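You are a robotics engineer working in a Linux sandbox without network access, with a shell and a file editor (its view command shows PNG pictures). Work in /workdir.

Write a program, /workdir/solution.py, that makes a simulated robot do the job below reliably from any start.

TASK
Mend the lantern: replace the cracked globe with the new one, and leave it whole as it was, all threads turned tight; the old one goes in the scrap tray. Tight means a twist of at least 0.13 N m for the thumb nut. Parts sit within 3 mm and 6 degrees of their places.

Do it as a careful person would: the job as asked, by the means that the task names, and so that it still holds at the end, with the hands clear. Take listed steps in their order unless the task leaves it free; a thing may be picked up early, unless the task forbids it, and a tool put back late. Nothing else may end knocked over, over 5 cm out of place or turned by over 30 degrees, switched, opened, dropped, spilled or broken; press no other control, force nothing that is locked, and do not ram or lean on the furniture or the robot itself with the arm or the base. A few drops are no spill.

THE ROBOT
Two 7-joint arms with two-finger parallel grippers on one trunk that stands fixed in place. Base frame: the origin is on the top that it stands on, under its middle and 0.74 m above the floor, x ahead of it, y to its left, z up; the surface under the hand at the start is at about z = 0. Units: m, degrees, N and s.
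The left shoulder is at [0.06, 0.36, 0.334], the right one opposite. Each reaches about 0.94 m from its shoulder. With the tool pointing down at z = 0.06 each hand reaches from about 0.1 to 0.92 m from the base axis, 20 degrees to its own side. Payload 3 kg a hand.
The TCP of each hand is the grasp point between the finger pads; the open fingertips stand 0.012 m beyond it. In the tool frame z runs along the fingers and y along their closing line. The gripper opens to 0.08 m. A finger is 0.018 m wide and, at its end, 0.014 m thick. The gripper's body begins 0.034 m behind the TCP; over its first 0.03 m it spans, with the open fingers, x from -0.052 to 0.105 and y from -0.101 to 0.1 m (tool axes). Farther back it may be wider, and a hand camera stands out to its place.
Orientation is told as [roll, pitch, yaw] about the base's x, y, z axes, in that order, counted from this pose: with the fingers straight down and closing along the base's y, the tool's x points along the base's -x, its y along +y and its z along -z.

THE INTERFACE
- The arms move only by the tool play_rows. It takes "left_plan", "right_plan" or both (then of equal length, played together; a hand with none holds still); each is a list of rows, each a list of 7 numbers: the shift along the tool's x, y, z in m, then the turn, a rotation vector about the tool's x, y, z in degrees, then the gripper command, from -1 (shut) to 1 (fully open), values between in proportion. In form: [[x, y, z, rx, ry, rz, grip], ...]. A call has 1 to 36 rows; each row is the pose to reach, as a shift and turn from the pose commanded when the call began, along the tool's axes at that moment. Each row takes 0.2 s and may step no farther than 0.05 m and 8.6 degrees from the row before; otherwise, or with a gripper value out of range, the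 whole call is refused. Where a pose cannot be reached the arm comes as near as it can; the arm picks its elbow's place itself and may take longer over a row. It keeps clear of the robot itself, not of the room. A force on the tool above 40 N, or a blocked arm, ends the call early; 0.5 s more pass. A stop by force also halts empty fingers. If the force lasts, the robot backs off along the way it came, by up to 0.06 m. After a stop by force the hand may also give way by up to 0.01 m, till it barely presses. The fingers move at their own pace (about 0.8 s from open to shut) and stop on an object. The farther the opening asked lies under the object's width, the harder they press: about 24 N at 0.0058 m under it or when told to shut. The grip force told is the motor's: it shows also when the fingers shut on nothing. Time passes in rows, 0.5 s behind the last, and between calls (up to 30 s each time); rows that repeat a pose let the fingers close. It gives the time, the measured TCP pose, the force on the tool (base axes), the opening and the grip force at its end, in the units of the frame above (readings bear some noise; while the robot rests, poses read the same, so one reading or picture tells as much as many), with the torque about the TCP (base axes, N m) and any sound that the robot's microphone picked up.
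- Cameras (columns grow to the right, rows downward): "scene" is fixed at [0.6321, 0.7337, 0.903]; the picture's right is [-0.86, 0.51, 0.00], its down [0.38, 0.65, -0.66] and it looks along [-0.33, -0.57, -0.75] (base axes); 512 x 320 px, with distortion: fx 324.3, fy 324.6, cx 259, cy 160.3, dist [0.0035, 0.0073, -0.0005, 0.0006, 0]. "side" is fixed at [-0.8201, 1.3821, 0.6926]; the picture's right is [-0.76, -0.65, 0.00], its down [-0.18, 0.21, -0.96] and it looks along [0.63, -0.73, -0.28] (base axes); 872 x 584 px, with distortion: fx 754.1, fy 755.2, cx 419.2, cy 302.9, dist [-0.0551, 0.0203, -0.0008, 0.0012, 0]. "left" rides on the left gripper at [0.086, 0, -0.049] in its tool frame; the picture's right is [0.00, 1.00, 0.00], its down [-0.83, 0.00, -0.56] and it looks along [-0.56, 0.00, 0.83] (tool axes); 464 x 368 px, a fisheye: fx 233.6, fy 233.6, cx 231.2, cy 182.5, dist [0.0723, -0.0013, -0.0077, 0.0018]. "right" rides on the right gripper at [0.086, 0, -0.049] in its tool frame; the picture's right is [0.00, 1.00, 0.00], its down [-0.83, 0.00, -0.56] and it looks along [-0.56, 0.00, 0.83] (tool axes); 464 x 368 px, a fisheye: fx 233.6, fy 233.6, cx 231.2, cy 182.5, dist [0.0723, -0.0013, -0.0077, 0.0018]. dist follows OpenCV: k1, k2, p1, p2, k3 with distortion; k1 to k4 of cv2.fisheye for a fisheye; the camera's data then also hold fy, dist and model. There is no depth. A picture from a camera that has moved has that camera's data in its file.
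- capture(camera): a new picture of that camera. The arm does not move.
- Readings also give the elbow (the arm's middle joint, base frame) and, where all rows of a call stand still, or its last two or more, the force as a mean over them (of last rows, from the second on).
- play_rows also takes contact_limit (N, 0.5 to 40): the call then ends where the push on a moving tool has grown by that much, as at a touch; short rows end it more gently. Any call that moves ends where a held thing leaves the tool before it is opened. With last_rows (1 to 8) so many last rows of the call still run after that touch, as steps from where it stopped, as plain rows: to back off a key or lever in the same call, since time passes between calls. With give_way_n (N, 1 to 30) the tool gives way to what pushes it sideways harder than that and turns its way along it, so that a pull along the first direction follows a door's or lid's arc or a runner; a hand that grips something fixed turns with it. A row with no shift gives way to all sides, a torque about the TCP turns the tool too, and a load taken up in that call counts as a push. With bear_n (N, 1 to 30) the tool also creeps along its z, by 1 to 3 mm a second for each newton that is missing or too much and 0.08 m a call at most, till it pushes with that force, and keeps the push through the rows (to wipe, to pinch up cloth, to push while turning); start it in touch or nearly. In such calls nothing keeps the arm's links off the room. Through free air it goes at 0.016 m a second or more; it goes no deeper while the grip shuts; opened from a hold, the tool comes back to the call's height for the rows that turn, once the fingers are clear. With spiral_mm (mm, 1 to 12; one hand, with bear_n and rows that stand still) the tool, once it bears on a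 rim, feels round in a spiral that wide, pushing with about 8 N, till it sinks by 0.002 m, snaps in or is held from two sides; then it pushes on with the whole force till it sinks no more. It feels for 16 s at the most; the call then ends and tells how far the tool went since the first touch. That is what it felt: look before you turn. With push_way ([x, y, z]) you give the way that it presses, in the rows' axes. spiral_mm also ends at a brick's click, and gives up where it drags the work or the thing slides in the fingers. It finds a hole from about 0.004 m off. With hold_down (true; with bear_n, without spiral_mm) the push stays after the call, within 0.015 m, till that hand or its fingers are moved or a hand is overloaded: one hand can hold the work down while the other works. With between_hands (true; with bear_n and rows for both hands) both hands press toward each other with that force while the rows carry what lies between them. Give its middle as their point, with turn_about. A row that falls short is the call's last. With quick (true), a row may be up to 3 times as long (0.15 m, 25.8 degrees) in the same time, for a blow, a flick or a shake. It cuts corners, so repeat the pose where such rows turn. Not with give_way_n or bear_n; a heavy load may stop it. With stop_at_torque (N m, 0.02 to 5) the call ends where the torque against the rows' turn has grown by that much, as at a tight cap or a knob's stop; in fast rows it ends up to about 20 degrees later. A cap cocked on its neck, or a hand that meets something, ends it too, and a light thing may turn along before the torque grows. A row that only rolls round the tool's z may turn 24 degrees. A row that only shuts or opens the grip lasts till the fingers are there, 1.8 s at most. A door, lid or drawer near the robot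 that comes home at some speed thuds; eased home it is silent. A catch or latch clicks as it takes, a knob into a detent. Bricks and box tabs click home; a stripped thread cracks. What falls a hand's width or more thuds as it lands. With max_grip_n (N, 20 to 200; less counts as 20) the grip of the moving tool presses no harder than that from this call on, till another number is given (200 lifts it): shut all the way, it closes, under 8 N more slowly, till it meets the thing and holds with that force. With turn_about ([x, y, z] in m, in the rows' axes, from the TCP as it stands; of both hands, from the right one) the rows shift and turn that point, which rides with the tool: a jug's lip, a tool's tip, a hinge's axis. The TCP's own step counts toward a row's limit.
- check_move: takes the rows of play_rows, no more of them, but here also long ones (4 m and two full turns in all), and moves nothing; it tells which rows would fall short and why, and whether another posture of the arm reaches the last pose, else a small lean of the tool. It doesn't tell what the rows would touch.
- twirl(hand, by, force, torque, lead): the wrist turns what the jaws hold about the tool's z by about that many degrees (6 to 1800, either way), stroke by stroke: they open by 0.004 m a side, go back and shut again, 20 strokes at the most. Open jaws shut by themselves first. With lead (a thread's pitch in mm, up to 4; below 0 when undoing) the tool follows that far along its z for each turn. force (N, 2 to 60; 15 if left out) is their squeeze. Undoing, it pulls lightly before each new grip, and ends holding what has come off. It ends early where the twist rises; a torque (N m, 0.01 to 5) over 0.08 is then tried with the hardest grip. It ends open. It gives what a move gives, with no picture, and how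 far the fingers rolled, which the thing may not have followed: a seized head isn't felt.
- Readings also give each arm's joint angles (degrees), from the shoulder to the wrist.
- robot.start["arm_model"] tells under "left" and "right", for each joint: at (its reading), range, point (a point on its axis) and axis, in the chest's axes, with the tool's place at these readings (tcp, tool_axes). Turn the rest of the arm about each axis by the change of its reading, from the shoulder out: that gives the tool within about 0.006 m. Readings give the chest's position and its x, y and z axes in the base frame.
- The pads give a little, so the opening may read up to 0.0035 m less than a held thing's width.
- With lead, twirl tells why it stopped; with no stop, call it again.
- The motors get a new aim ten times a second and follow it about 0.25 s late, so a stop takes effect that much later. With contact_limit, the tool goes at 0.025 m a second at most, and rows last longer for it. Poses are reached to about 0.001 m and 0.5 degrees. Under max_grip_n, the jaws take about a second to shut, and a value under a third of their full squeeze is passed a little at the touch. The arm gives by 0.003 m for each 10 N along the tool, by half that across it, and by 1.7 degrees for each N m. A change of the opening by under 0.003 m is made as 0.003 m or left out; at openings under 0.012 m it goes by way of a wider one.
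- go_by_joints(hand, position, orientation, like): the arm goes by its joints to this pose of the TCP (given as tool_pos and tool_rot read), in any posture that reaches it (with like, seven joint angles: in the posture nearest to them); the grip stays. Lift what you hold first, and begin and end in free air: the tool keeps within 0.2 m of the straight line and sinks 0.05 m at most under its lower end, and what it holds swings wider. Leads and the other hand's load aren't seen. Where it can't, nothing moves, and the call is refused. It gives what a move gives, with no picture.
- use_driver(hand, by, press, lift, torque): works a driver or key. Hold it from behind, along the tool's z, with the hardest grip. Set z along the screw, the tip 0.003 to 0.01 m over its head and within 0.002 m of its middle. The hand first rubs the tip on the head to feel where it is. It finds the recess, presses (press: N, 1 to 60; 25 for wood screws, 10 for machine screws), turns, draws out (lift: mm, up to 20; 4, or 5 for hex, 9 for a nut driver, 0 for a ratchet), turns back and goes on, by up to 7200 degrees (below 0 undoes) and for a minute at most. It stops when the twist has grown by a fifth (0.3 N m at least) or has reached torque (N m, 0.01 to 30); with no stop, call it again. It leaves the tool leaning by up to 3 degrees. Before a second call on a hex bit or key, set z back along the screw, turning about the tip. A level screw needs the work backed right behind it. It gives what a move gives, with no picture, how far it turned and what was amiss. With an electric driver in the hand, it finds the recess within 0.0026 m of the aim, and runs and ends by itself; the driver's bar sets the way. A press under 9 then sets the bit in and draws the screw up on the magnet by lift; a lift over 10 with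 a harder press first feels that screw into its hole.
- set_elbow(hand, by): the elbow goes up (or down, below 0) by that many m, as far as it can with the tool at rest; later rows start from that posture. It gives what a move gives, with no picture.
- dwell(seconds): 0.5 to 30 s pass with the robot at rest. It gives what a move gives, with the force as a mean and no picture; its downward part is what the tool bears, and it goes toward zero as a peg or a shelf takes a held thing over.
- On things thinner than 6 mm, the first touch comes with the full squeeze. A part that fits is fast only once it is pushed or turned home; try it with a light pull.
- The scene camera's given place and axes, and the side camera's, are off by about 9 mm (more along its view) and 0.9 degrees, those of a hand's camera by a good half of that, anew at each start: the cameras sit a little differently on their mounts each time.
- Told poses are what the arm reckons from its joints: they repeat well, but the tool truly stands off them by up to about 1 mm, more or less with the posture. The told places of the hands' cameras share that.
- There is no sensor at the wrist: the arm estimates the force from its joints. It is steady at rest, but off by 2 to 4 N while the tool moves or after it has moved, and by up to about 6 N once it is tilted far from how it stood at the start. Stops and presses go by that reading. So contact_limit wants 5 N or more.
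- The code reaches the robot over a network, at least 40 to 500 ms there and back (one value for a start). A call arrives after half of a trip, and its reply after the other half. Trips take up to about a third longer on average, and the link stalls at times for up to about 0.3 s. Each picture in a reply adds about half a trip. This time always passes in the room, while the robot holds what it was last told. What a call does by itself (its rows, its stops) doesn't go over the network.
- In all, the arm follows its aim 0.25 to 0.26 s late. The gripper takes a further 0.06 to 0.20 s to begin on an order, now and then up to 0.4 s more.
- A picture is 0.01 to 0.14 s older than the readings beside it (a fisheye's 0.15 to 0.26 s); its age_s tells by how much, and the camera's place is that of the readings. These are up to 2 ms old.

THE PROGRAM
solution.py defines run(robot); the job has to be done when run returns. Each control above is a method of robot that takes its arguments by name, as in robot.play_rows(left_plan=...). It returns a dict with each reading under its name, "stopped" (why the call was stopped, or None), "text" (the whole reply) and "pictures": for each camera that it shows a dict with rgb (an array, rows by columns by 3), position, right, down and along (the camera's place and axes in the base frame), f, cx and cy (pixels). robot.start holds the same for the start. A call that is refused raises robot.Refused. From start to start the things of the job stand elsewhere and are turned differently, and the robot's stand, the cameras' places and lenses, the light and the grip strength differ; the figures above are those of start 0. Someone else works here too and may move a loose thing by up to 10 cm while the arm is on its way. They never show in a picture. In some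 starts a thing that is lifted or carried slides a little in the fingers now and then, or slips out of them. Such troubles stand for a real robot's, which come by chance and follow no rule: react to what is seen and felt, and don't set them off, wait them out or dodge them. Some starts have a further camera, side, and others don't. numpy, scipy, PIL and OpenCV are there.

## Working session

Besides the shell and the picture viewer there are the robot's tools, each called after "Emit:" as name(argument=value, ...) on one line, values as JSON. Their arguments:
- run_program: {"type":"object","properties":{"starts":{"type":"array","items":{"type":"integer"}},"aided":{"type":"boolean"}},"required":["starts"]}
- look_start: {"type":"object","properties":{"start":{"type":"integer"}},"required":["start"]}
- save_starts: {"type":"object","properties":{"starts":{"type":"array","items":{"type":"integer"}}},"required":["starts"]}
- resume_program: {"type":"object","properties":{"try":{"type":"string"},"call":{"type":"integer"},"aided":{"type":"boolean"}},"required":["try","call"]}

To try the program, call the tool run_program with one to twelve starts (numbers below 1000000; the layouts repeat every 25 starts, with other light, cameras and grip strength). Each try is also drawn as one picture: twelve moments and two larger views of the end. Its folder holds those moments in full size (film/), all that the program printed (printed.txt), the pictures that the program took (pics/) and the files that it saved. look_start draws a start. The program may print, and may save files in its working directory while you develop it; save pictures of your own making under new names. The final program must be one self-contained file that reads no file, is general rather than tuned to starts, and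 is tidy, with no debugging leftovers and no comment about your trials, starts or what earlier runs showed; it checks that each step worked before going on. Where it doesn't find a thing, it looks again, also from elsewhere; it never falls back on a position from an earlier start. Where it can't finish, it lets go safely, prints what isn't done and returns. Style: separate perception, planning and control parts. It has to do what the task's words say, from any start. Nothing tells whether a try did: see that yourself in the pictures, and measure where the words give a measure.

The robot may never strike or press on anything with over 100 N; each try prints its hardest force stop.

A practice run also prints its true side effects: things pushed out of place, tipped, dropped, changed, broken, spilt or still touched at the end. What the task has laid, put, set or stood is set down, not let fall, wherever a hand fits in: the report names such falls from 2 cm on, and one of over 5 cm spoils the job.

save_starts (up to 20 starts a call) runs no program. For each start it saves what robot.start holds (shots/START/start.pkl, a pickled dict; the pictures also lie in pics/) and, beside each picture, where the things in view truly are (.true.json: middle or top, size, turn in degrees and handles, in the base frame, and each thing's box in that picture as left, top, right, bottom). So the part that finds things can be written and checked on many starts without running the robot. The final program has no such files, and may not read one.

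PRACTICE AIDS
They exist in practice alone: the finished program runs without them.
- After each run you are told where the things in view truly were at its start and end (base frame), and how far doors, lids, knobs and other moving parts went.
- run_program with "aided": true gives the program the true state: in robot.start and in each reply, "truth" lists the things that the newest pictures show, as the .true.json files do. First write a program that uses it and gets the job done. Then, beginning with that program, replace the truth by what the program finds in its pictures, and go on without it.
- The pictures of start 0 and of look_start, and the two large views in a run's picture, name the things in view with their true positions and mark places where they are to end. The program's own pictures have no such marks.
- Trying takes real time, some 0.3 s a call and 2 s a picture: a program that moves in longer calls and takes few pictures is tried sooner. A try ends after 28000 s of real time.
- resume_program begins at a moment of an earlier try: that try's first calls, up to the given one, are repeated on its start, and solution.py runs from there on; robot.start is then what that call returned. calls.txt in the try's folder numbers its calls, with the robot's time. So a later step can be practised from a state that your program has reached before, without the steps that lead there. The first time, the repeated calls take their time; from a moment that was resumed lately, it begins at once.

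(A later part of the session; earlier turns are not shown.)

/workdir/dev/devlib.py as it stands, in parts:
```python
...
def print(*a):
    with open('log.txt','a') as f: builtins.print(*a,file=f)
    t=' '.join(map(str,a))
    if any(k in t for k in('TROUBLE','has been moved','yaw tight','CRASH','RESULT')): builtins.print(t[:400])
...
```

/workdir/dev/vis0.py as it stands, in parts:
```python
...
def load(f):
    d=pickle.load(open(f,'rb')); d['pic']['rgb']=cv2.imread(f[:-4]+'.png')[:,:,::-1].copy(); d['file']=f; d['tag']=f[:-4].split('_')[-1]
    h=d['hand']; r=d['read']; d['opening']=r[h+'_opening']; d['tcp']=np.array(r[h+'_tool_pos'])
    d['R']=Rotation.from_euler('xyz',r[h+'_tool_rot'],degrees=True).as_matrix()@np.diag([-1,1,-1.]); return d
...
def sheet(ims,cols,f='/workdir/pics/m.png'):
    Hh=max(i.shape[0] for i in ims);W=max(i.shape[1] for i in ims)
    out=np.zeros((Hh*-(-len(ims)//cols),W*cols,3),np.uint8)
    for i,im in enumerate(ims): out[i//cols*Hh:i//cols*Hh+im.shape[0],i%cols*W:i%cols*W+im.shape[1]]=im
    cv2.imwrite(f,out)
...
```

```bash
cd /workdir && cat build.sh dev/devlib.py dev/aided.py dev/lay2.py dev/vis0.py dev/shapes0.py dev/cal1.py dev/cal2.py dev/fing0.py dev/m2.py; ls runs | tail -40; ls runs/027_start11 | head -80
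```

```text
#!/bin/bash
# build.sh [dev files...] -> solution.py
cd /workdir; cat src/*.py "$@" > solution.py
import pickle,builtins,traceback
def print(*a):
    with open('log.txt','a') as f: builtins.print(*a,file=f)
    t=' '.join(map(str,a))
    if any(k in t for k in('TROUBLE','has been moved','yaw tight','CRASH','RESULT')): builtins.print(t[:400])
def save(name,pic,**more):
    cv2.imwrite(name+'.png',pic['rgb'][:,:,::-1])
    pickle.dump(dict(pic={k:v for k,v in pic.items() if k!='rgb'},**more),open(name+'.pkl','wb'))
class Spy:
    """robot proxy that keeps the truth and saves pictures"""
    def __init__(s,robot):
        s.r=robot; s.Refused=robot.Refused; s.start=robot.start; s.truth={}; s.seen=set(); s.n=0; s.calls=0; s.tag=''; s.last=robot.start; s.meta={}; s.note(robot.start)
    def note(s,rep):
        t=rep.get('truth')
        if t:
            t=t['things'] if isinstance(t,dict) else t
            s.seen={x['name'] for x in t}
            for x in t: s.truth[x['name']]=x
    def __getattr__(s,name):
        def f(**kw):
            rep=getattr(s.r,name)(**kw); s.note(rep); s.calls+=1
            if rep.get('stopped'): print('      [stop]',s.calls,name,rep['stopped'][:150])
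            if 'sound' in rep or 'heard' in rep['text']: print('      [sound]',s.calls,{k:v for k,v in rep.items() if 'sound' in k or 'heard' in k})
            if name=='capture':
                c=kw['camera']; s.n+=1; s.file=f'p{s.n:03d}_{c[0]}_{s.tag}'
                save(s.file,rep['pictures'][c],truth=dict(s.truth),seen=s.seen,hand=c,meta=dict(s.meta),read={k:v for k,v in s.last.items() if k not in('pictures','truth','text','arm_model')})
            elif name!='check_move': s.last=rep
            return rep
        return f
NAMES={'thumb nut':'thumb nut','hood':'lantern hood','guard':'wire guard','reflector':'lantern reflector','new globe':'new globe','cracked globe':'cracked globe','lantern':'lantern base','rod':'lantern base','tray':'lamp scrap'}
def true_foot(spy,part):
    t=spy.truth.get(NAMES[part.name])
    if part is TRAY and 'scrap tray' in spy.truth: return np.array(spy.truth['scrap tray']['centre'][:2]+[0.])
    if t is None: return None
    if part is TRAY: return np.array(t['top'][:2]+[0.])
    c=np.array(t['centre'],float)
    if part in(LANTERN,ROD):
        a=np.radians(t['yaw']); return np.array([c[0]-.003*np.cos(a),c[1]-.003*np.sin(a),0])
    return c-part.height/2*UP
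class TrueSight:
    def __init__(s,spy): s.spy=spy; s.job=None
    def look(s,arm,tag=''):
        s.spy.tag=tag; s.spy.meta={'feet':{k.name:v for k,v in s.job.world.feet.items()},'part':getattr(s.job,'part',None)}
        return arm.capture()
    def survey(s,pics):
        T=dict(s.spy.truth)
        for n,d in (('spare globes box',[.6,-.2,0]),('lamp cells box',[.6,-.4,0])): T.setdefault(n,{'centre':d,'yaw':-90,'size':[.2,.13,.09]})
        return true_heights(T),{p:true_foot(s.spy,p) for p in(LANTERN,NEW_GLOBE,TRAY)}
    def find(s,pic,stack):
        for p in stack:
            if NAMES[p.name] not in s.spy.truth: continue
            t=s.spy.truth[NAMES[p.name]]; f=true_foot(s.spy,p)
            if p not in(TRAY,ROD) and (t['tilt']>1 or abs(f[2]-stack[p][2])>.0021 or np.linalg.norm((f-stack[p])[:2])>.004): print('   !!',s.spy.file,p.name,'off',((f-stack[p])*1000).round(),'tilt',t['tilt'],'seen',t['name'] in s.spy.seen)
        ps=[p for p in stack if NAMES[p.name] in s.spy.seen and (p is not TRAY or len(stack)==1)]
        if not ps: print('   not seen',s.spy.file); return np.zeros(3)
        return np.mean([(true_foot(s.spy,p)-stack[p])*[1,1,0] for p in ps],0)
    def held(s,pic,part,guess):
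        f=true_foot(s.spy,part); t=s.spy.truth[NAMES[part.name]]
        if np.linalg.norm(f-guess)>.0025 or t['tilt']>1 or t['name'] not in s.spy.seen: print('   !!',s.spy.file,'held off',((f-guess)*1000).round(),'tilt',t['tilt'],'seen',t['name'] in s.spy.seen)
        return f if t['name'] in s.spy.seen else guess
class DevJob(Job):
    def transfer(s,part,plan,turns):
        s.part=part.name
        print('   t',s.sight.spy.last['time_s'],plan.hand,'tilt',plan.grasp.tilt,'hd',plan.heading,'turn',plan.turn,'goal',plan.goal.round(2),'merit',round(plan.merit,1),plan.entry.round())
        return super().transfer(part,plan,turns)
    def glide(s,arm,point,turn=0.,step=0.03,**check):
        w=s.present(arm,-10).follow(point[None],turn,**check)
        super().glide(arm,point,turn,step,**check)
        if len(w) and np.abs(w['joints'][0]-arm.joints).max()>5: print('   drift',(arm.joints-w['joints'][0]).round())
    def yaws(s,arm,tag):
        s.sight.look(arm,tag); T=s.sight.spy.truth; print('   yaw',tag,'base',T['lantern base']['yaw'],'nut',T['thumb nut']['yaw'],'rel',(T['thumb nut']['yaw']-T['lantern base']['yaw'])%360,'z',T['thumb nut']['centre'][2],'t',s.sight.spy.last['time_s'])
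    def unscrew(s,arm):
        s.yaws(arm,'before'); super().unscrew(arm); s.yaws(arm,'off')
    def screw_on(s,arm):
        s.yaws(arm,'on'); super().screw_on(arm); s.yaws(arm,'tight')
def run(robot):
    spy=Spy(robot); sight=TrueSight(spy); job=sight.job=DevJob(spy,sight)
    try: job.run()
    except Trouble as e:
        print('TROUBLE',e,'call',spy.calls); print(spy.last['text'][:600])
        for h in HANDS: sight.look(job.arms[h],'trouble')
        print({k:(v.get('centre'),v.get('tilt')) for k,v in spy.truth.items()})
    except Exception: print('CRASH',traceback.format_exc()[-380:])
def true_heights(T):
    P=map_points(); H=np.zeros(MAP_SHAPE)
    for n in('leaflet','spare globes box','lamp cells box'):
        t=T[n]; a=np.radians(t['yaw']); d=P-t['centre'][:2]
        u=d@[np.cos(a),np.sin(a)]; v=d@[-np.sin(a),np.cos(a)]
        m=(abs(u)<t['size'][0]/2+.005)&(abs(v)<t['size'][1]/2+.005); h=np.full(MAP_SHAPE,t['size'][2])
        if n=='leaflet': h=np.clip((v+.11)*2.2,0.02,.265)
        H[m]=np.maximum(H[m],np.ceil(h[m]/.02)*.02)
    H[(P[...,0]>0.72)|(abs(P[...,1])>0.8)|(P[...,0]<-0.22)]=0.28
    return H
# offline helpers: data set, views, edge score, CEM
import pickle,glob,cv2,numpy as np,os,sys
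from scipy.spatial.transform import Rotation
UP=np.array([0,0,1.])
H={'thumb nut':.02,'lantern hood':.036,'wire guard':.097,'lantern reflector':.021,'new globe':.07,'cracked globe':.07}
def load(f):
    d=pickle.load(open(f,'rb')); d['pic']['rgb']=cv2.imread(f[:-4]+'.png')[:,:,::-1].copy(); d['file']=f; d['tag']=f[:-4].split('_')[-1]
    h=d['hand']; r=d['read']; d['opening']=r[h+'_opening']; d['tcp']=np.array(r[h+'_tool_pos'])
    d['R']=Rotation.from_euler('xyz',r[h+'_tool_rot'],degrees=True).as_matrix()@np.diag([-1,1,-1.]); return d
def foot(d,n):
    t=d['truth'].get(n)
    if t is None or n not in d['seen'] or t.get('tilt',0)>0: return None
    c=np.array(t['centre'],float)
    if n=='lantern base':
        a=np.radians(t['yaw']); return np.array([c[0]-.003*np.cos(a),c[1]-.003*np.sin(a),0])
    f=c-H[n]/2*UP
    for z in(0,.052,.14,.176,.115,.063,.004):
        if abs(f[2]-z)<.0012: f[2]=z
    return f
class V:
    def __init__(s,pic,blur=1.):
        s.p=pic; s.T=np.column_stack([pic['right'],pic['down'],pic['along']]); s.o=np.array(pic['position']); s.set(blur)
    def set(s,blur):
        im=cv2.GaussianBlur(np.sqrt(s.p['rgb'].astype(np.float32)+8),(0,0),blur)
        s.gx=cv2.Sobel(im,-1,1,0,ksize=1)*blur/2; s.gy=cv2.Sobel(im,-1,0,1,ksize=1)*blur/2
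    def cam(s,P): return (P-s.o)@s.T
    def lens(s,Q):
        x,y,z=np.moveaxis(Q,-1,0); r=np.hypot(x,y)+1e-9; a=np.arctan2(r,z); k=a*np.polyval([*s.p['dist'][::-1],1],a*a)/r
        return np.stack([s.p['f']*k*x+s.p['cx'],s.p['fy']*k*y+s.p['cy']],-1)
    def proj(s,P,m):
        m=np.asarray(m); Q=s.cam(P)
        if m.ndim==1: return s.lens((Q-m[:3])@Rotation.from_rotvec(m[3:]).as_matrix())
        return s.lens((Q[None]-m[:,None,:3])@Rotation.from_rotvec(m[:,3:]).as_matrix())
    def eye(s,m): return s.o+s.T@m[:3]
    def normals(s,P,D,m):
        t=s.proj(P+1e-4*D,m)-s.proj(P,m); t/=np.linalg.norm(t,axis=-1,keepdims=True)+1e-12; return t[...,::-1]*[1,-1]
    def grad(s,U,N):
        U=np.atleast_2d(U.astype(np.float32)); sh=U.shape; U=U.reshape(-1,sh[-2],2)
        g=cv2.remap(s.gx,U,None,cv2.INTER_LINEAR).reshape(sh[:-1]+(3,))*N[...,:1]+cv2.remap(s.gy,U,None,cv2.INTER_LINEAR).reshape(sh[:-1]+(3,))*N[...,1:]
        return g
    def edge(s,U,N):
        g=np.linalg.norm(s.grad(U,N),axis=-1); return g/(g+1.0)
def ring(c,r,z,n=36):
    a=np.arange(n)*2*np.pi/n+r*999; d=np.stack([np.cos(a),np.sin(a),0*a],1); return c+r*d+z*UP,np.cross(UP,d)
def cem(score,x,sig,rounds=14,n=200,rng=np.random.default_rng(0)):
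    C=np.diag(np.array(sig,float)**2); x=np.array(x,float)
    for i in range(rounds):
        X=rng.multivariate_normal(x,C,n,method='cholesky'); X[0]=x; s=score(X); E=X[np.argsort(-s)[:n//8]]
        C=.3*C+.7*(E-x).T@(E-x)/len(E); x=E.mean(0)
    return x,score(x[None])[0]
def sheet(ims,cols,f='/workdir/pics/m.png'):
    Hh=max(i.shape[0] for i in ims);W=max(i.shape[1] for i in ims)
    out=np.zeros((Hh*-(-len(ims)//cols),W*cols,3),np.uint8)
    for i,im in enumerate(ims): out[i//cols*Hh:i//cols*Hh+im.shape[0],i%cols*W:i%cols*W+im.shape[1]]=im
    cv2.imwrite(f,out)
def crop(rgb,U,c,half,k,gamma=.7,label=''):
    x0,y0=c[0]-half,c[1]-half; im=(255*(rgb[:,:,::-1]/255.)**gamma).astype(np.uint8)
    im=cv2.warpAffine(im,np.array([[k,0,-k*x0],[0,k,-k*y0]],float),(int(2*half*k),)*2,flags=cv2.INTER_CUBIC)
    for u in (np.reshape(U,(-1,2))-[x0,y0])*k: cv2.circle(im,tuple(np.round(u*16).astype(int).tolist()),14,(0,255,255),-1,cv2.LINE_AA,4)
    cv2.putText(im,label,(2,12),0,.4,(255,255,0),1); return im
from vis0 import *
# radius, bottom, top, opaque
SH={'lantern base':[(.044,0,.045,1),(.040,.052,.052,1),(.0215,.061,.061,1),(.008,.07,.11,1),(.004,.11,.19,1)],
'lantern hood':[(.046,0,.006,1),(.018,.02,.036,1),(.0045,.036,.036,0)],
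'thumb nut':[(.0158,0,.0185,1)],
'lantern reflector':[(.029,.009,.009,1),(.011,.012,.021,1),(.0047,.021,.021,0)],
'new globe':[(.028,0,.07,0),(.026,.07,.07,0)],
'cracked globe':[(.028,0,.07,1)],
'wire guard':[(.013,.084,.097,1),(.0047,.097,.097,0),(.033,.046,.046,0),(.036,.046,.046,0),(.033,.002,.002,0),(.036,.002,.002,0)]}
def outline(cyl,eye):
    P,D=[],[]
    for (x,y),r,z0,z1,op in cyl:
        c=np.array([x,y,0])
        for z in {z0,z1}: p,t=ring(c,r,z,int(200*r**.5)); P.append(p); D.append(t)
        if z1>z0:
            e=(eye-c)[:2]; a=np.arctan2(e[1],e[0]); b=np.arccos(min(1,r/np.hypot(*e))); zs=np.linspace(z0,z1,int((z1-z0)/.006)+3)[1:-1]
            for s in(a-b,a+b): P.append(c+r*np.array([np.cos(s),np.sin(s),0])+zs[:,None]*UP); D.append(np.tile(UP,(len(zs),1)))
    P,D=np.concatenate(P),np.concatenate(D); ray=eye-P; ok=np.ones(len(P),bool)
    for c,r,z0,z1,op in cyl:
        if op:
            t0,t1=[np.clip((z-P[:,2])/ray[:,2],0,1) for z in(z0,z1)]; q=P[:,:2]-c
            t=np.clip(-(q*ray[:,:2]).sum(1)/(ray[:,:2]**2).sum(1),np.minimum(t0,t1),np.maximum(t0,t1))
            ok&=(np.linalg.norm(q+t[:,None]*ray[:,:2],axis=1)>r-.0006)|(P[:,2]>z1-1e-4)
    return P[ok],D[ok]
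def cylinders(d):
    o=[]
    for n,cs in SH.items():
        f=foot(d,n)
        if f is not None: o+=[(f[:2],r,f[2]+a,f[2]+b,op) for r,a,b,op in cs]
    return o
from vis0 import *
# first mounts from hood rim, reflector disc, globe rim with the true places
RINGS={'lantern hood':[(.046,.002),(.018,.036)],'new globe':[(.028,.07),(.026,.07)],'lantern reflector':[(.029,.008),(.011,.021)],'wire guard':[(.013,.097)],'lantern base':[(.044,.002)],'thumb nut':[(.015,.02)]}
def samples(d):
    P,D=[],[]; F={n:foot(d,n) for n in RINGS}
    for n,rs in RINGS.items():
        f=F[n]
        if f is None: continue
        if n!='lantern hood' and n!='thumb nut' and n!='lantern base' and F['lantern hood'] is not None and np.linalg.norm((f-F['lantern hood'])[:2])<.02: continue
        for r,z in rs: p,t=ring(f,r,z,24); P.append(p); D.append(t)
    return (np.concatenate(P),np.concatenate(D)) if P else None
out={}
for run in sorted(glob.glob('/workdir/runs/02[367]_*')):
    for h in 'lr':
        ds=[d for d in map(load,sorted(glob.glob(f'{run}/p*_{h}_*.pkl'))) if d['tag'] in('survey','look','entry','left')]
        S=[(V(d['pic']),*s) for d in ds if (s:=samples(d))]
        if len(S)<10: continue
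        m=np.zeros(6); pri=np.array([.006]*3+[.007]*3)
        for blur,sig in((4,pri),(2,pri/3),(1,pri/6)):
            K=[]
            for v,P,D in S:
                v.set(blur); U=v.proj(P,m); k=(U[:,0]>20)&(U[:,0]<444)&(U[:,1]>8)&(U[:,1]<np.where(abs(U[:,0]-231)<60,325,240))
                if k.any(): K.append((v,P[k],v.normals(P[k],D[k],m)))
            n=sum(len(k[1]) for k in K)
            m,s=cem(lambda X:sum(v.edge(v.proj(P,X),N).sum(1) for v,P,N in K)/n-1e-4*((X/pri)**2).sum(1),m,sig,10,120)
        out[run,h]=m; print(run[-11:],h,len(S),(m[:3]*1000).round(1),np.degrees(m[3:]).round(2),round(s,3),flush=True)
pickle.dump(out,open('/workdir/dev/mounts0.pkl','wb'))
from shapes0 import *
M=pickle.load(open('mounts0.pkl','rb')); out={}
for (run,h),m in M.items():
    ds=[d for d in map(load,sorted(glob.glob(f'{run}/p*_{h}_*.pkl'))) if d['tag'] in('survey','look','entry','left')]
    pri=np.array([.004,.004,.008]+[.009]*3); m0=m
    for blur,sig in((1.5,pri/5),(.8,pri/12)):
        K=[]
        for d in ds:
            c=cylinders(d)
            if not c: continue
            v=V(d['pic'],blur); P,D=outline(c,v.eye(m)); U=v.proj(P,m); k=(U[:,0]>20)&(U[:,0]<444)&(U[:,1]>8)&(U[:,1]<np.where(abs(U[:,0]-231)<60,325,240))
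            if d['tag']=='survey': k&=np.arange(len(k))%3==0
            if k.any(): K.append((v,P[k],v.normals(P[k],D[k],m)))
        n=sum(len(k[1]) for k in K)
        m,s=cem(lambda X:sum(v.edge(v.proj(P,X),N).sum(1) for v,P,N in K)/n-1e-4*((X/pri)**2).sum(1),m,sig,10,100)
    out[run,h]=m; print(run[-11:],h,(m[:3]*1000).round(1),np.degrees(m[3:]).round(2),round(s,3),'d',((m-m0)[:3]*1000).round(1),flush=True)
pickle.dump(out,open('mounts1.pkl','wb'))
from vis0 import *
M=pickle.load(open('mounts1.pkl','rb')); F=[]
for (run,h),m in M.items():
    ds=[d for d in map(load,sorted(glob.glob(f'{run}/p*_{h}_*.pkl'))) if d['opening']>.0795]
    pic=dict(ds[0]['pic']); pic['rgb']=np.median([d['pic']['rgb'] for d in ds],0).astype(np.uint8)
    # camera in the tool frame, nominal
    a=np.radians(34); pic.update(position=np.array([.086,0,-.049]),right=np.array([0,1.,0]),down=np.array([-np.cos(a),0,-np.sin(a)]),along=np.array([-np.sin(a),0,np.cos(a)]))
    loc=np.mean([[d['R'].T@(np.array(d['pic']['position'])-d['tcp'])]+[d['R'].T@d['pic'][k] for k in('right','down','along')] for d in ds],0)
    print(run[-8:],h,(loc[0]*1000).round(1),loc[3].round(3),'sd',(np.std([d['R'].T@(np.array(d['pic']['position'])-d['tcp']) for d in ds],0)*1000).round(1))
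    F.append((pic,m,loc,run,h))
pickle.dump(F,open('fing.pkl','wb'))
import sys,cv2,numpy as np,glob,os
# m2.py cols scale glob[:x0,y0,x1,y1]...
cols=int(sys.argv[1]);k=float(sys.argv[2]);ims=[]
for n in sys.argv[3:]:
    crop=None
    if ':' in n: n,c=n.split(':'); crop=list(map(int,c.split(',')))
    for f in sorted(glob.glob(n if n.endswith('.png') else n+'.png')):
        im=cv2.imread(f)
        if crop: im=im[crop[1]:crop[3],crop[0]:crop[2]]
        im=cv2.resize(im,None,fx=k,fy=k,interpolation=cv2.INTER_CUBIC if k>1 else cv2.INTER_AREA)
        cv2.putText(im,f.split('/')[-2].replace('start','s')+'/'+os.path.basename(f)[:-4] if '/' in f else f,(3,14),0,0.45,(255,255,0),1); ims.append(im)
H=max(i.shape[0] for i in ims);W=max(i.shape[1] for i in ims)
rows=-(-len(ims)//cols);out=np.zeros((H*rows,W*cols,3),np.uint8)
for i,im in enumerate(ims): out[i//cols*H:i//cols*H+im.shape[0],i%cols*W:i%cols*W+im.shape[1]]=im
cv2.imwrite('/workdir/pics/m.png',out)
015_start0
016_start0
017_start0
018_start0
019_start0
020_start1
020_start18
020_start22
020_start8
021_start0
022_start0
022_start2
023_start0
023_start2
023_start3
024_start2
024_start3
024_start4
024_start5
024_start6
024_start9
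025_start10
025_start4
025_start5
025_start6
025_start7
025_start9
026_start4
027_start1
027_start10
027_start11
027_start12
027_start13
027_start14
027_start15
027_start5
027_start6
027_start7
027_start8
027_start9
calls.txt
film
film.png
log.txt
p001_r_survey.pkl
p001_r_survey.png
p002_r_survey.pkl
p002_r_survey.png
p003_r_survey.pkl
p003_r_survey.png
p004_r_survey.pkl
p004_r_survey.png
p005_l_survey.pkl
p005_l_survey.png
p006_l_survey.pkl
p006_l_survey.png
p007_l_survey.pkl
p007_l_survey.png
p008_l_survey.pkl
p008_l_survey.png
p009_l_look.pkl
p009_l_look.png
p010_l_before.pkl
p010_l_before.png
p011_l_off.pkl
p011_l_off.png
p012_l_held.pkl
p012_l_held.png
p013_l_left.pkl
p013_l_left.png
p014_l_look.pkl
p014_l_look.png
p015_l_held.pkl
p015_l_held.png
p016_l_left.pkl
p016_l_left.png
p017_r_look.pkl
p017_r_look.png
p018_r_held.pkl
p018_r_held.png
p019_r_left.pkl
p019_r_left.png
p020_r_entry.pkl
p020_r_entry.png
p021_r_look.pkl
p021_r_look.png
p022_r_held.pkl
p022_r_held.png
p023_r_left.pkl
p023_r_left.png
p024_r_entry.pkl
p024_r_entry.png
p025_r_look.pkl
p025_r_look.png
p026_r_held.pkl
p026_r_held.png
p027_r_meet.pkl
p027_r_meet.png
p028_r_left.pkl
p028_r_left.png
p029_r_entry.pkl
p029_r_entry.png
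p030_r_look.pkl
p030_r_look.png
p031_r_held.pkl
p031_r_held.png
p032_r_meet.pkl
p032_r_meet.png
p033_r_left.pkl
p033_r_left.png
p034_r_entry.pkl
p034_r_entry.png
p035_r_look.pkl
p035_r_look.png
p036_r_held.pkl
p036_r_held.png
p037_r_left.pkl
p037_r_left.png
p038_r_entry.pkl
p038_r_entry.png
```

```bash
cd /workdir && python3 dev/m2.py 4 1 'runs/027_start5/p00[1-8]*' && cp pics/m.png pics/a.png && python3 dev/m2.py 6 0.7 'runs/027_start5/p009*' 'runs/027_start5/p0[1-4]*' && cp pics/m.png pics/b.png; ls runs/027_start5/*.png | wc -l
```

```text
55
```

View /workdir/pics/a.png

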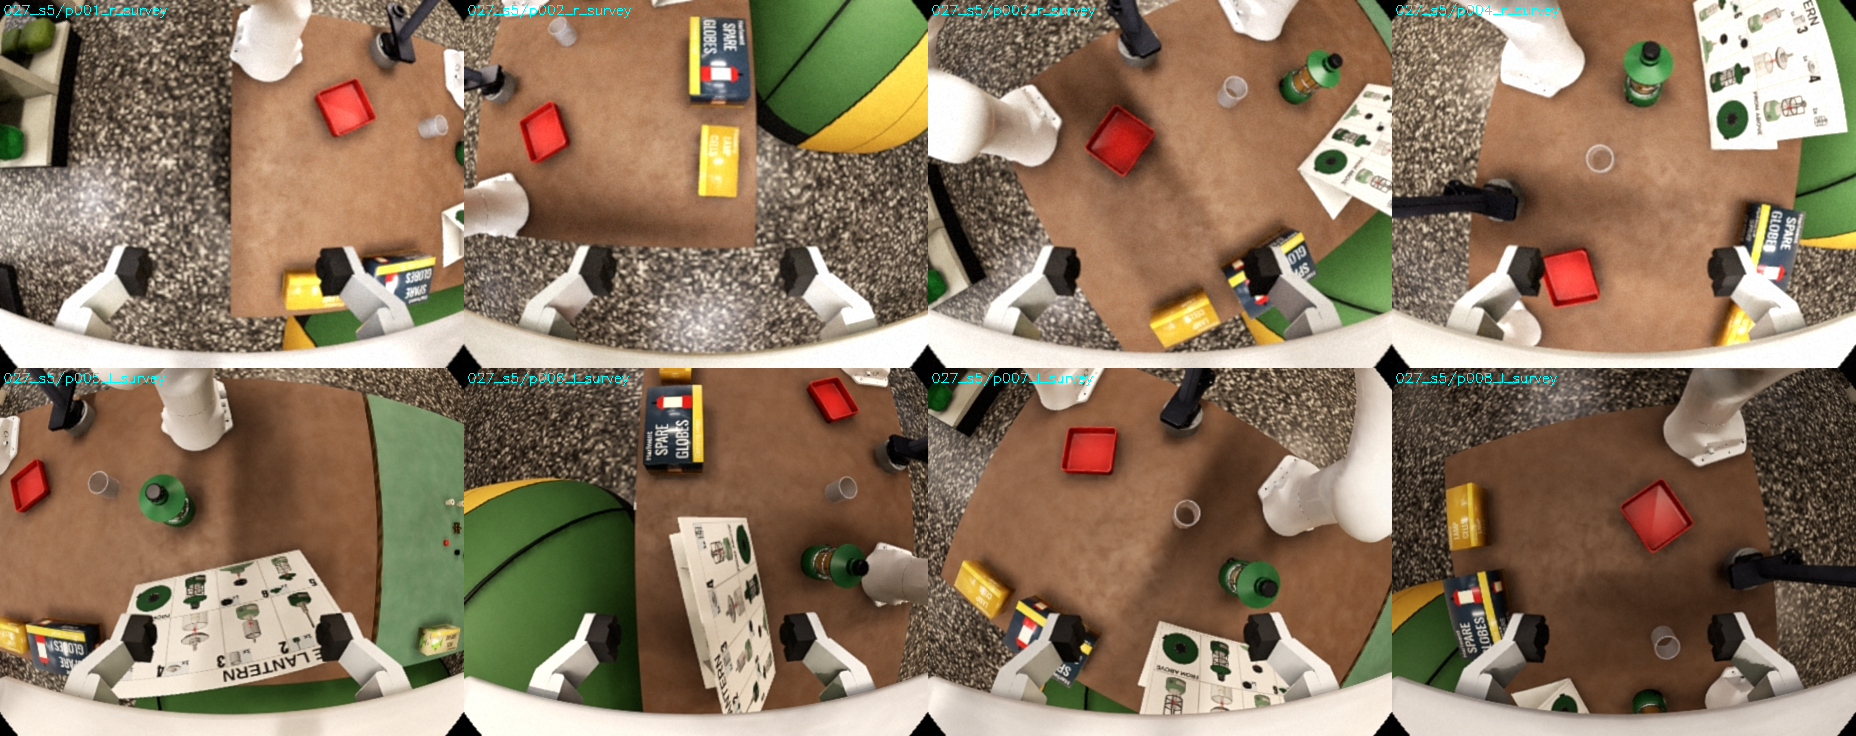

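View /workdir/pics/b.png

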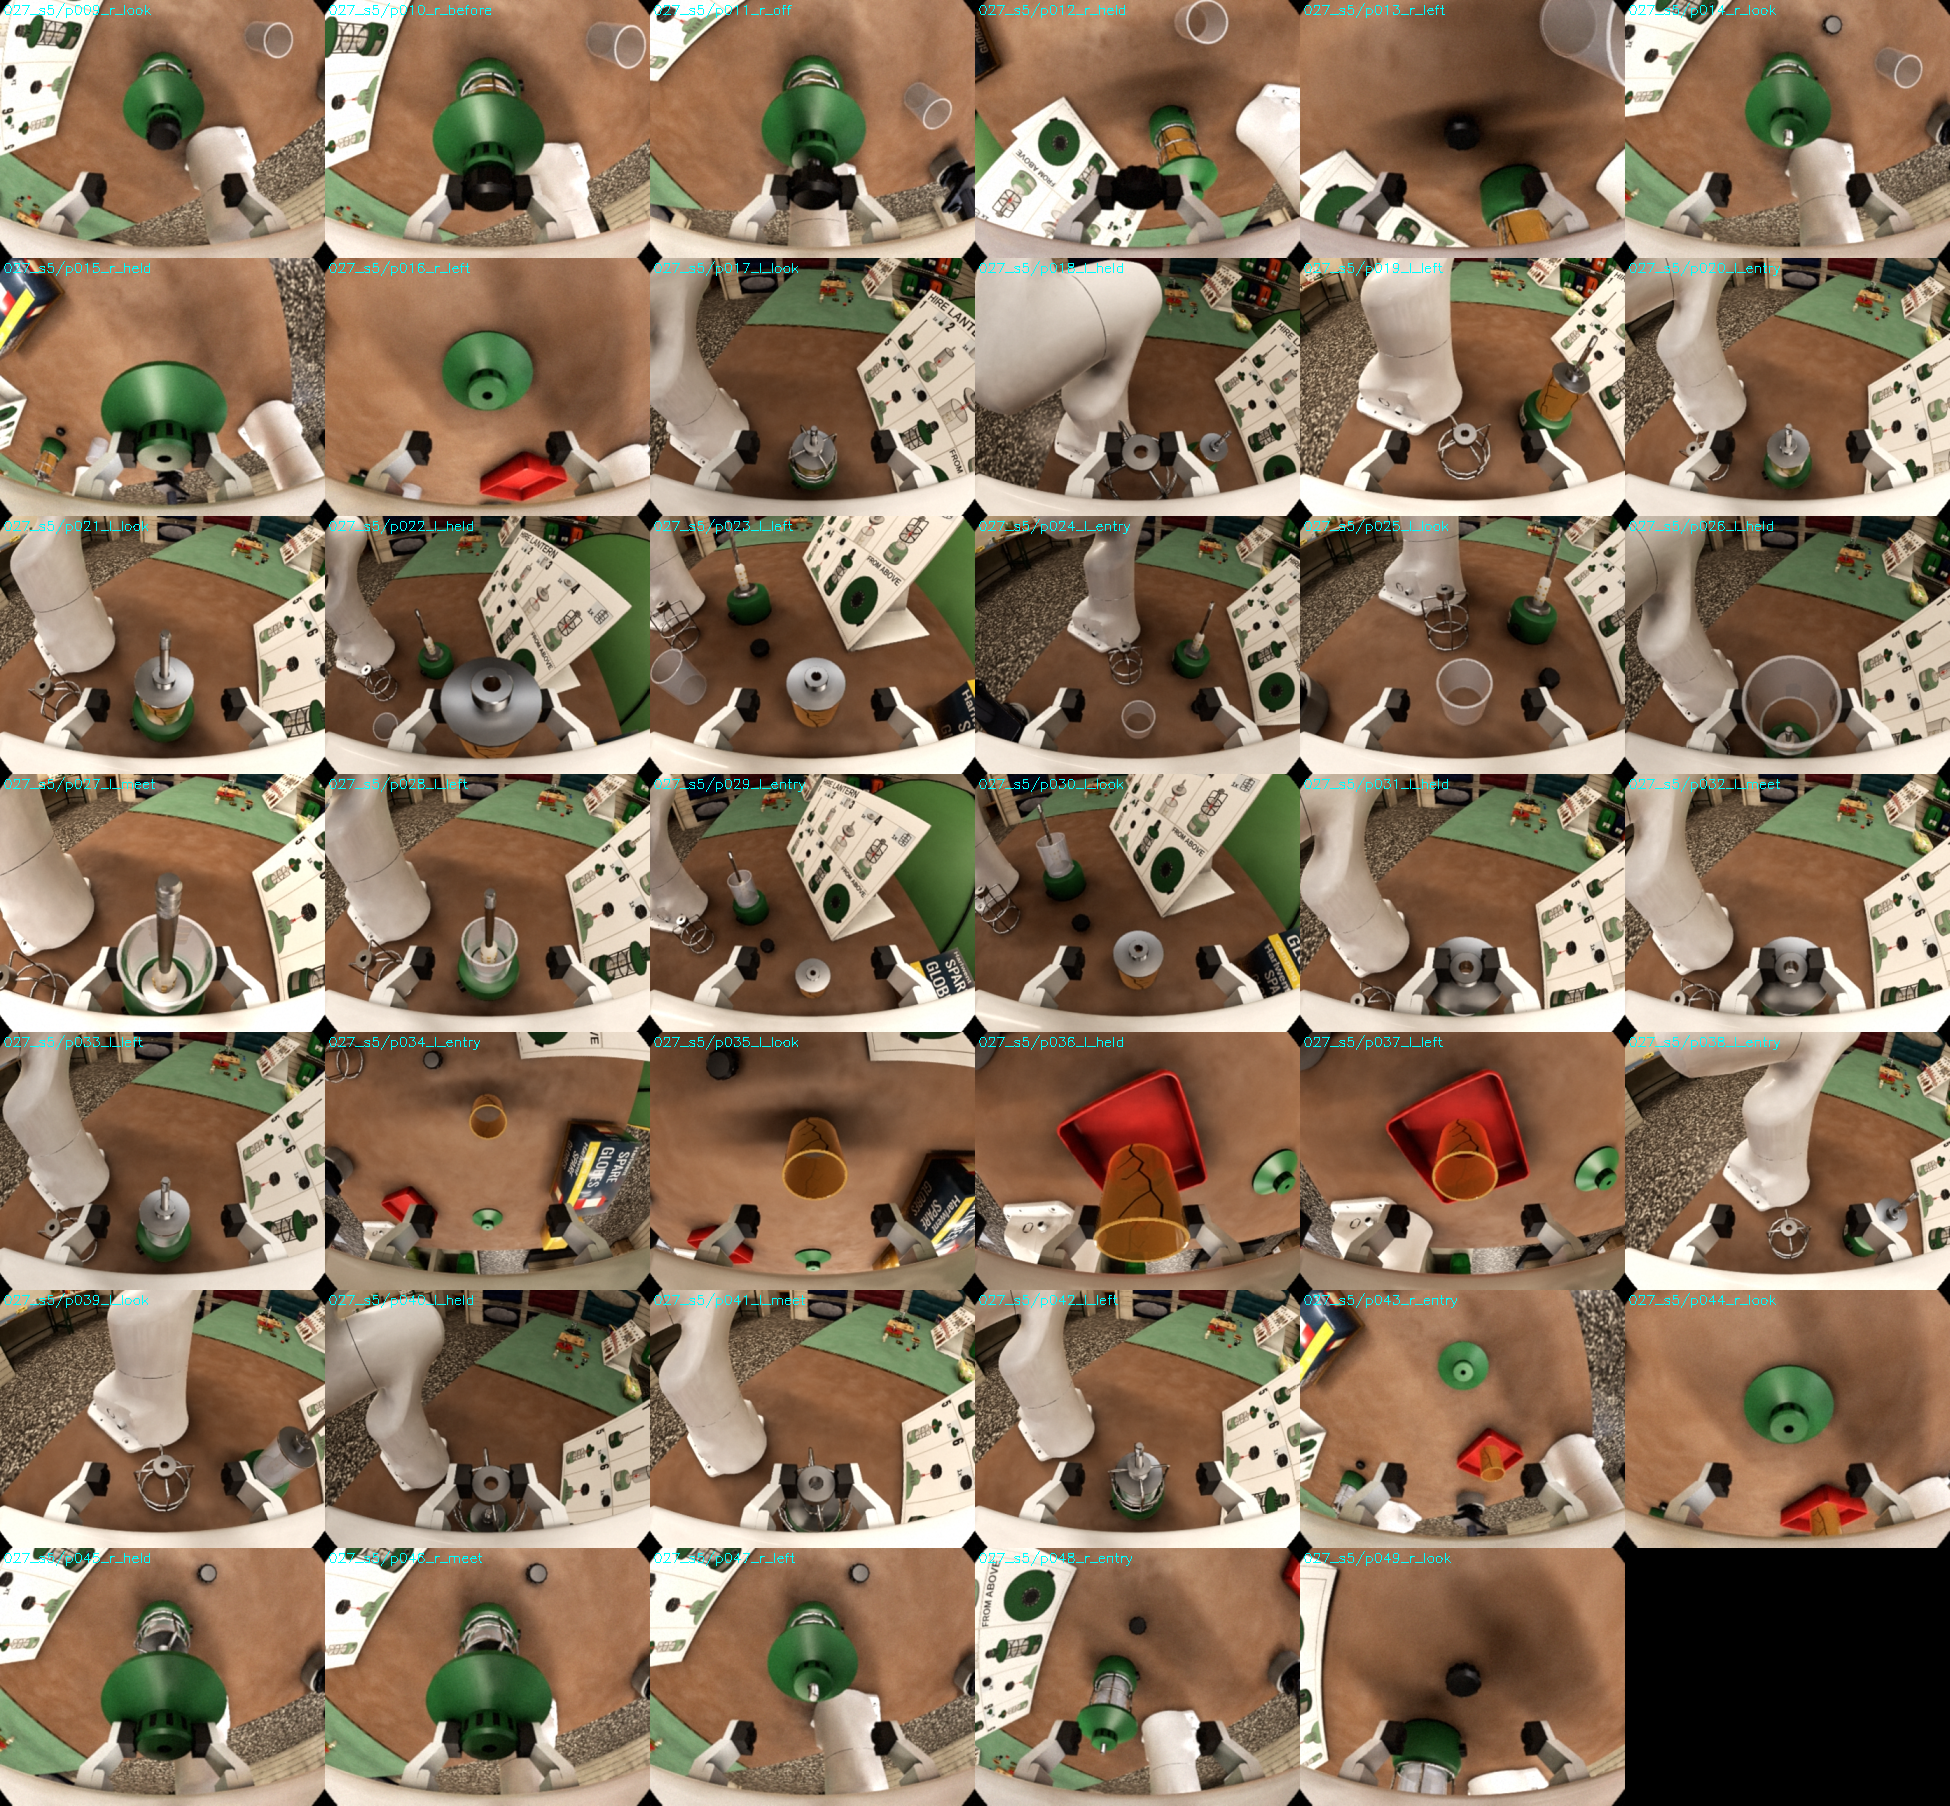

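```bash
cd /workdir/dev && cat > fing1.py <<'E'
from vis0 import *
F=pickle.load(open('fing.pkl','rb'))
ims=[]
for pic,m,loc,run,h in F[:12]:
    im=pic['rgb'][215:368,20:232][:,:,::-1]
    im=(255*(im/255.)**.6).astype(np.uint8)
    im=cv2.resize(im,None,fx=3,fy=3,interpolation=cv2.INTER_CUBIC); cv2.putText(im,run[-8:]+h+str((m[:3]*1000).round()),(2,14),0,.5,(0,255,255)); ims.append(im)
sheet(ims,3)
for pic,m,loc,run,h in F: print(run[-11:],h,(m[:3]*1000).round(1),np.degrees(m[3:]).round(2),((loc[0]-[.086,0,-.049])*1000).round(1), round(pic['f'],1), round(pic['cx'],1), round(pic['cy'],1))
E
python3 fing1.py
```

```text
/023_start0 l [1.3 4.4 8.7] [-0.06  0.07  0.47] [-0.4  0.2  0.7] 233.6 231.2 182.5
/023_start0 r [ 8.6 -2.  -0.5] [ 0.28  0.4  -0.6 ] [-0.4  1.3 -0.4] 233.6 231.2 182.5
/023_start2 l [ 1.   8.8 -5.8] [-0.06  0.61  0.25] [1.4 1.  1.9] 233.6 231.2 182.5
/023_start2 r [-1.7 -2.6 19.4] [-0.54  0.3   0.31] [-0.6  0.  -0.7] 233.6 231.2 182.5
/023_start3 r [ 0.9  2.9 -9. ] [ 0.31 -0.5   0.01] [0.  0.3 0.5] 233.6 231.2 182.5
/026_start4 l [ 2.2 -2.3 -1.1] [-0.18  0.3   0.56] [-0.2  0.2  0.6] 233.6 231.2 182.5
/026_start4 r [1.7 2.  1.3] [-0.21  0.23 -0.38] [-0.1 -0.5  0.6] 233.6 231.2 182.5
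/027_start1 r [-4.5  3.1  3.7] [0.3  0.6  0.08] [-0.1  0.  -0.4] 233.6 231.2 182.5
027_start10 l [-2.7 -5.8  6.2] [-0.05 -0.17 -0.1 ] [-0.4  0.  -0.3] 233.6 231.2 182.5
027_start10 r [-5.9 -0.1 14.2] [0.17 0.15 0.24] [ 0.1 -0.2 -0. ] 233.6 231.2 182.5
027_start11 l [  2.7  -0.6 -11.5] [0.08 0.32 0.04] [0.2 0.4 0.4] 233.6 231.2 182.5
027_start11 r [-3.9  1.1 -3.2] [-0.47  0.47 -0.83] [-0.   0.6  0.2] 233.6 231.2 182.5
027_start13 l [ 2.7 -1.5  0.2] [-0.66 -0.65 -0.27] [-0.5 -0.3  0.3] 233.6 231.2 182.5
027_start13 r [  3.1   4.3 -12.2] [-0.88 -0.01  0.15] [ 0.1 -0.4  0.7] 233.6 231.2 182.5
027_start14 l [6.3 1.8 2.3] [-0.25 -0.22  0.33] [-0.3 -0.3  0.5] 233.6 231.2 182.5
027_start14 r [1.6 0.4 3.6] [-0.27  0.67 -0.03] [-0.3  0.3  0.4] 233.6 231.2 182.5
027_start15 l [ 1.9  3.1 -4.7] [ 0.13 -0.97 -0.04] [-0.5 -0.1  0.7] 233.6 231.2 182.5
027_start15 r [-4.1  4.2 -8.3] [ 0.49 -0.46  0.13] [-0.4  0.5 -0.1] 233.6 231.2 182.5
/027_start5 l [-2.  -0.4 -9.7] [-0.45  0.26  0.05] [-0.8 -0.7  0. ] 233.6 231.2 182.5
/027_start5 r [-1.9  0.8 -7.3] [-0.59  0.1  -0.18] [-0.9  0.   0.3] 233.6 231.2 182.5
/027_start6 l [-2.6 -8.5 -4.4] [ 0.21 -0.65 -0.31] [-0.4 -0.4  0.3] 233.6 231.2 182.5
/027_start6 r [-0.9  1.4 -1.5] [0.25 0.01 0.18] [-0.3 -0.2  0.4] 233.6 231.2 182.5
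```

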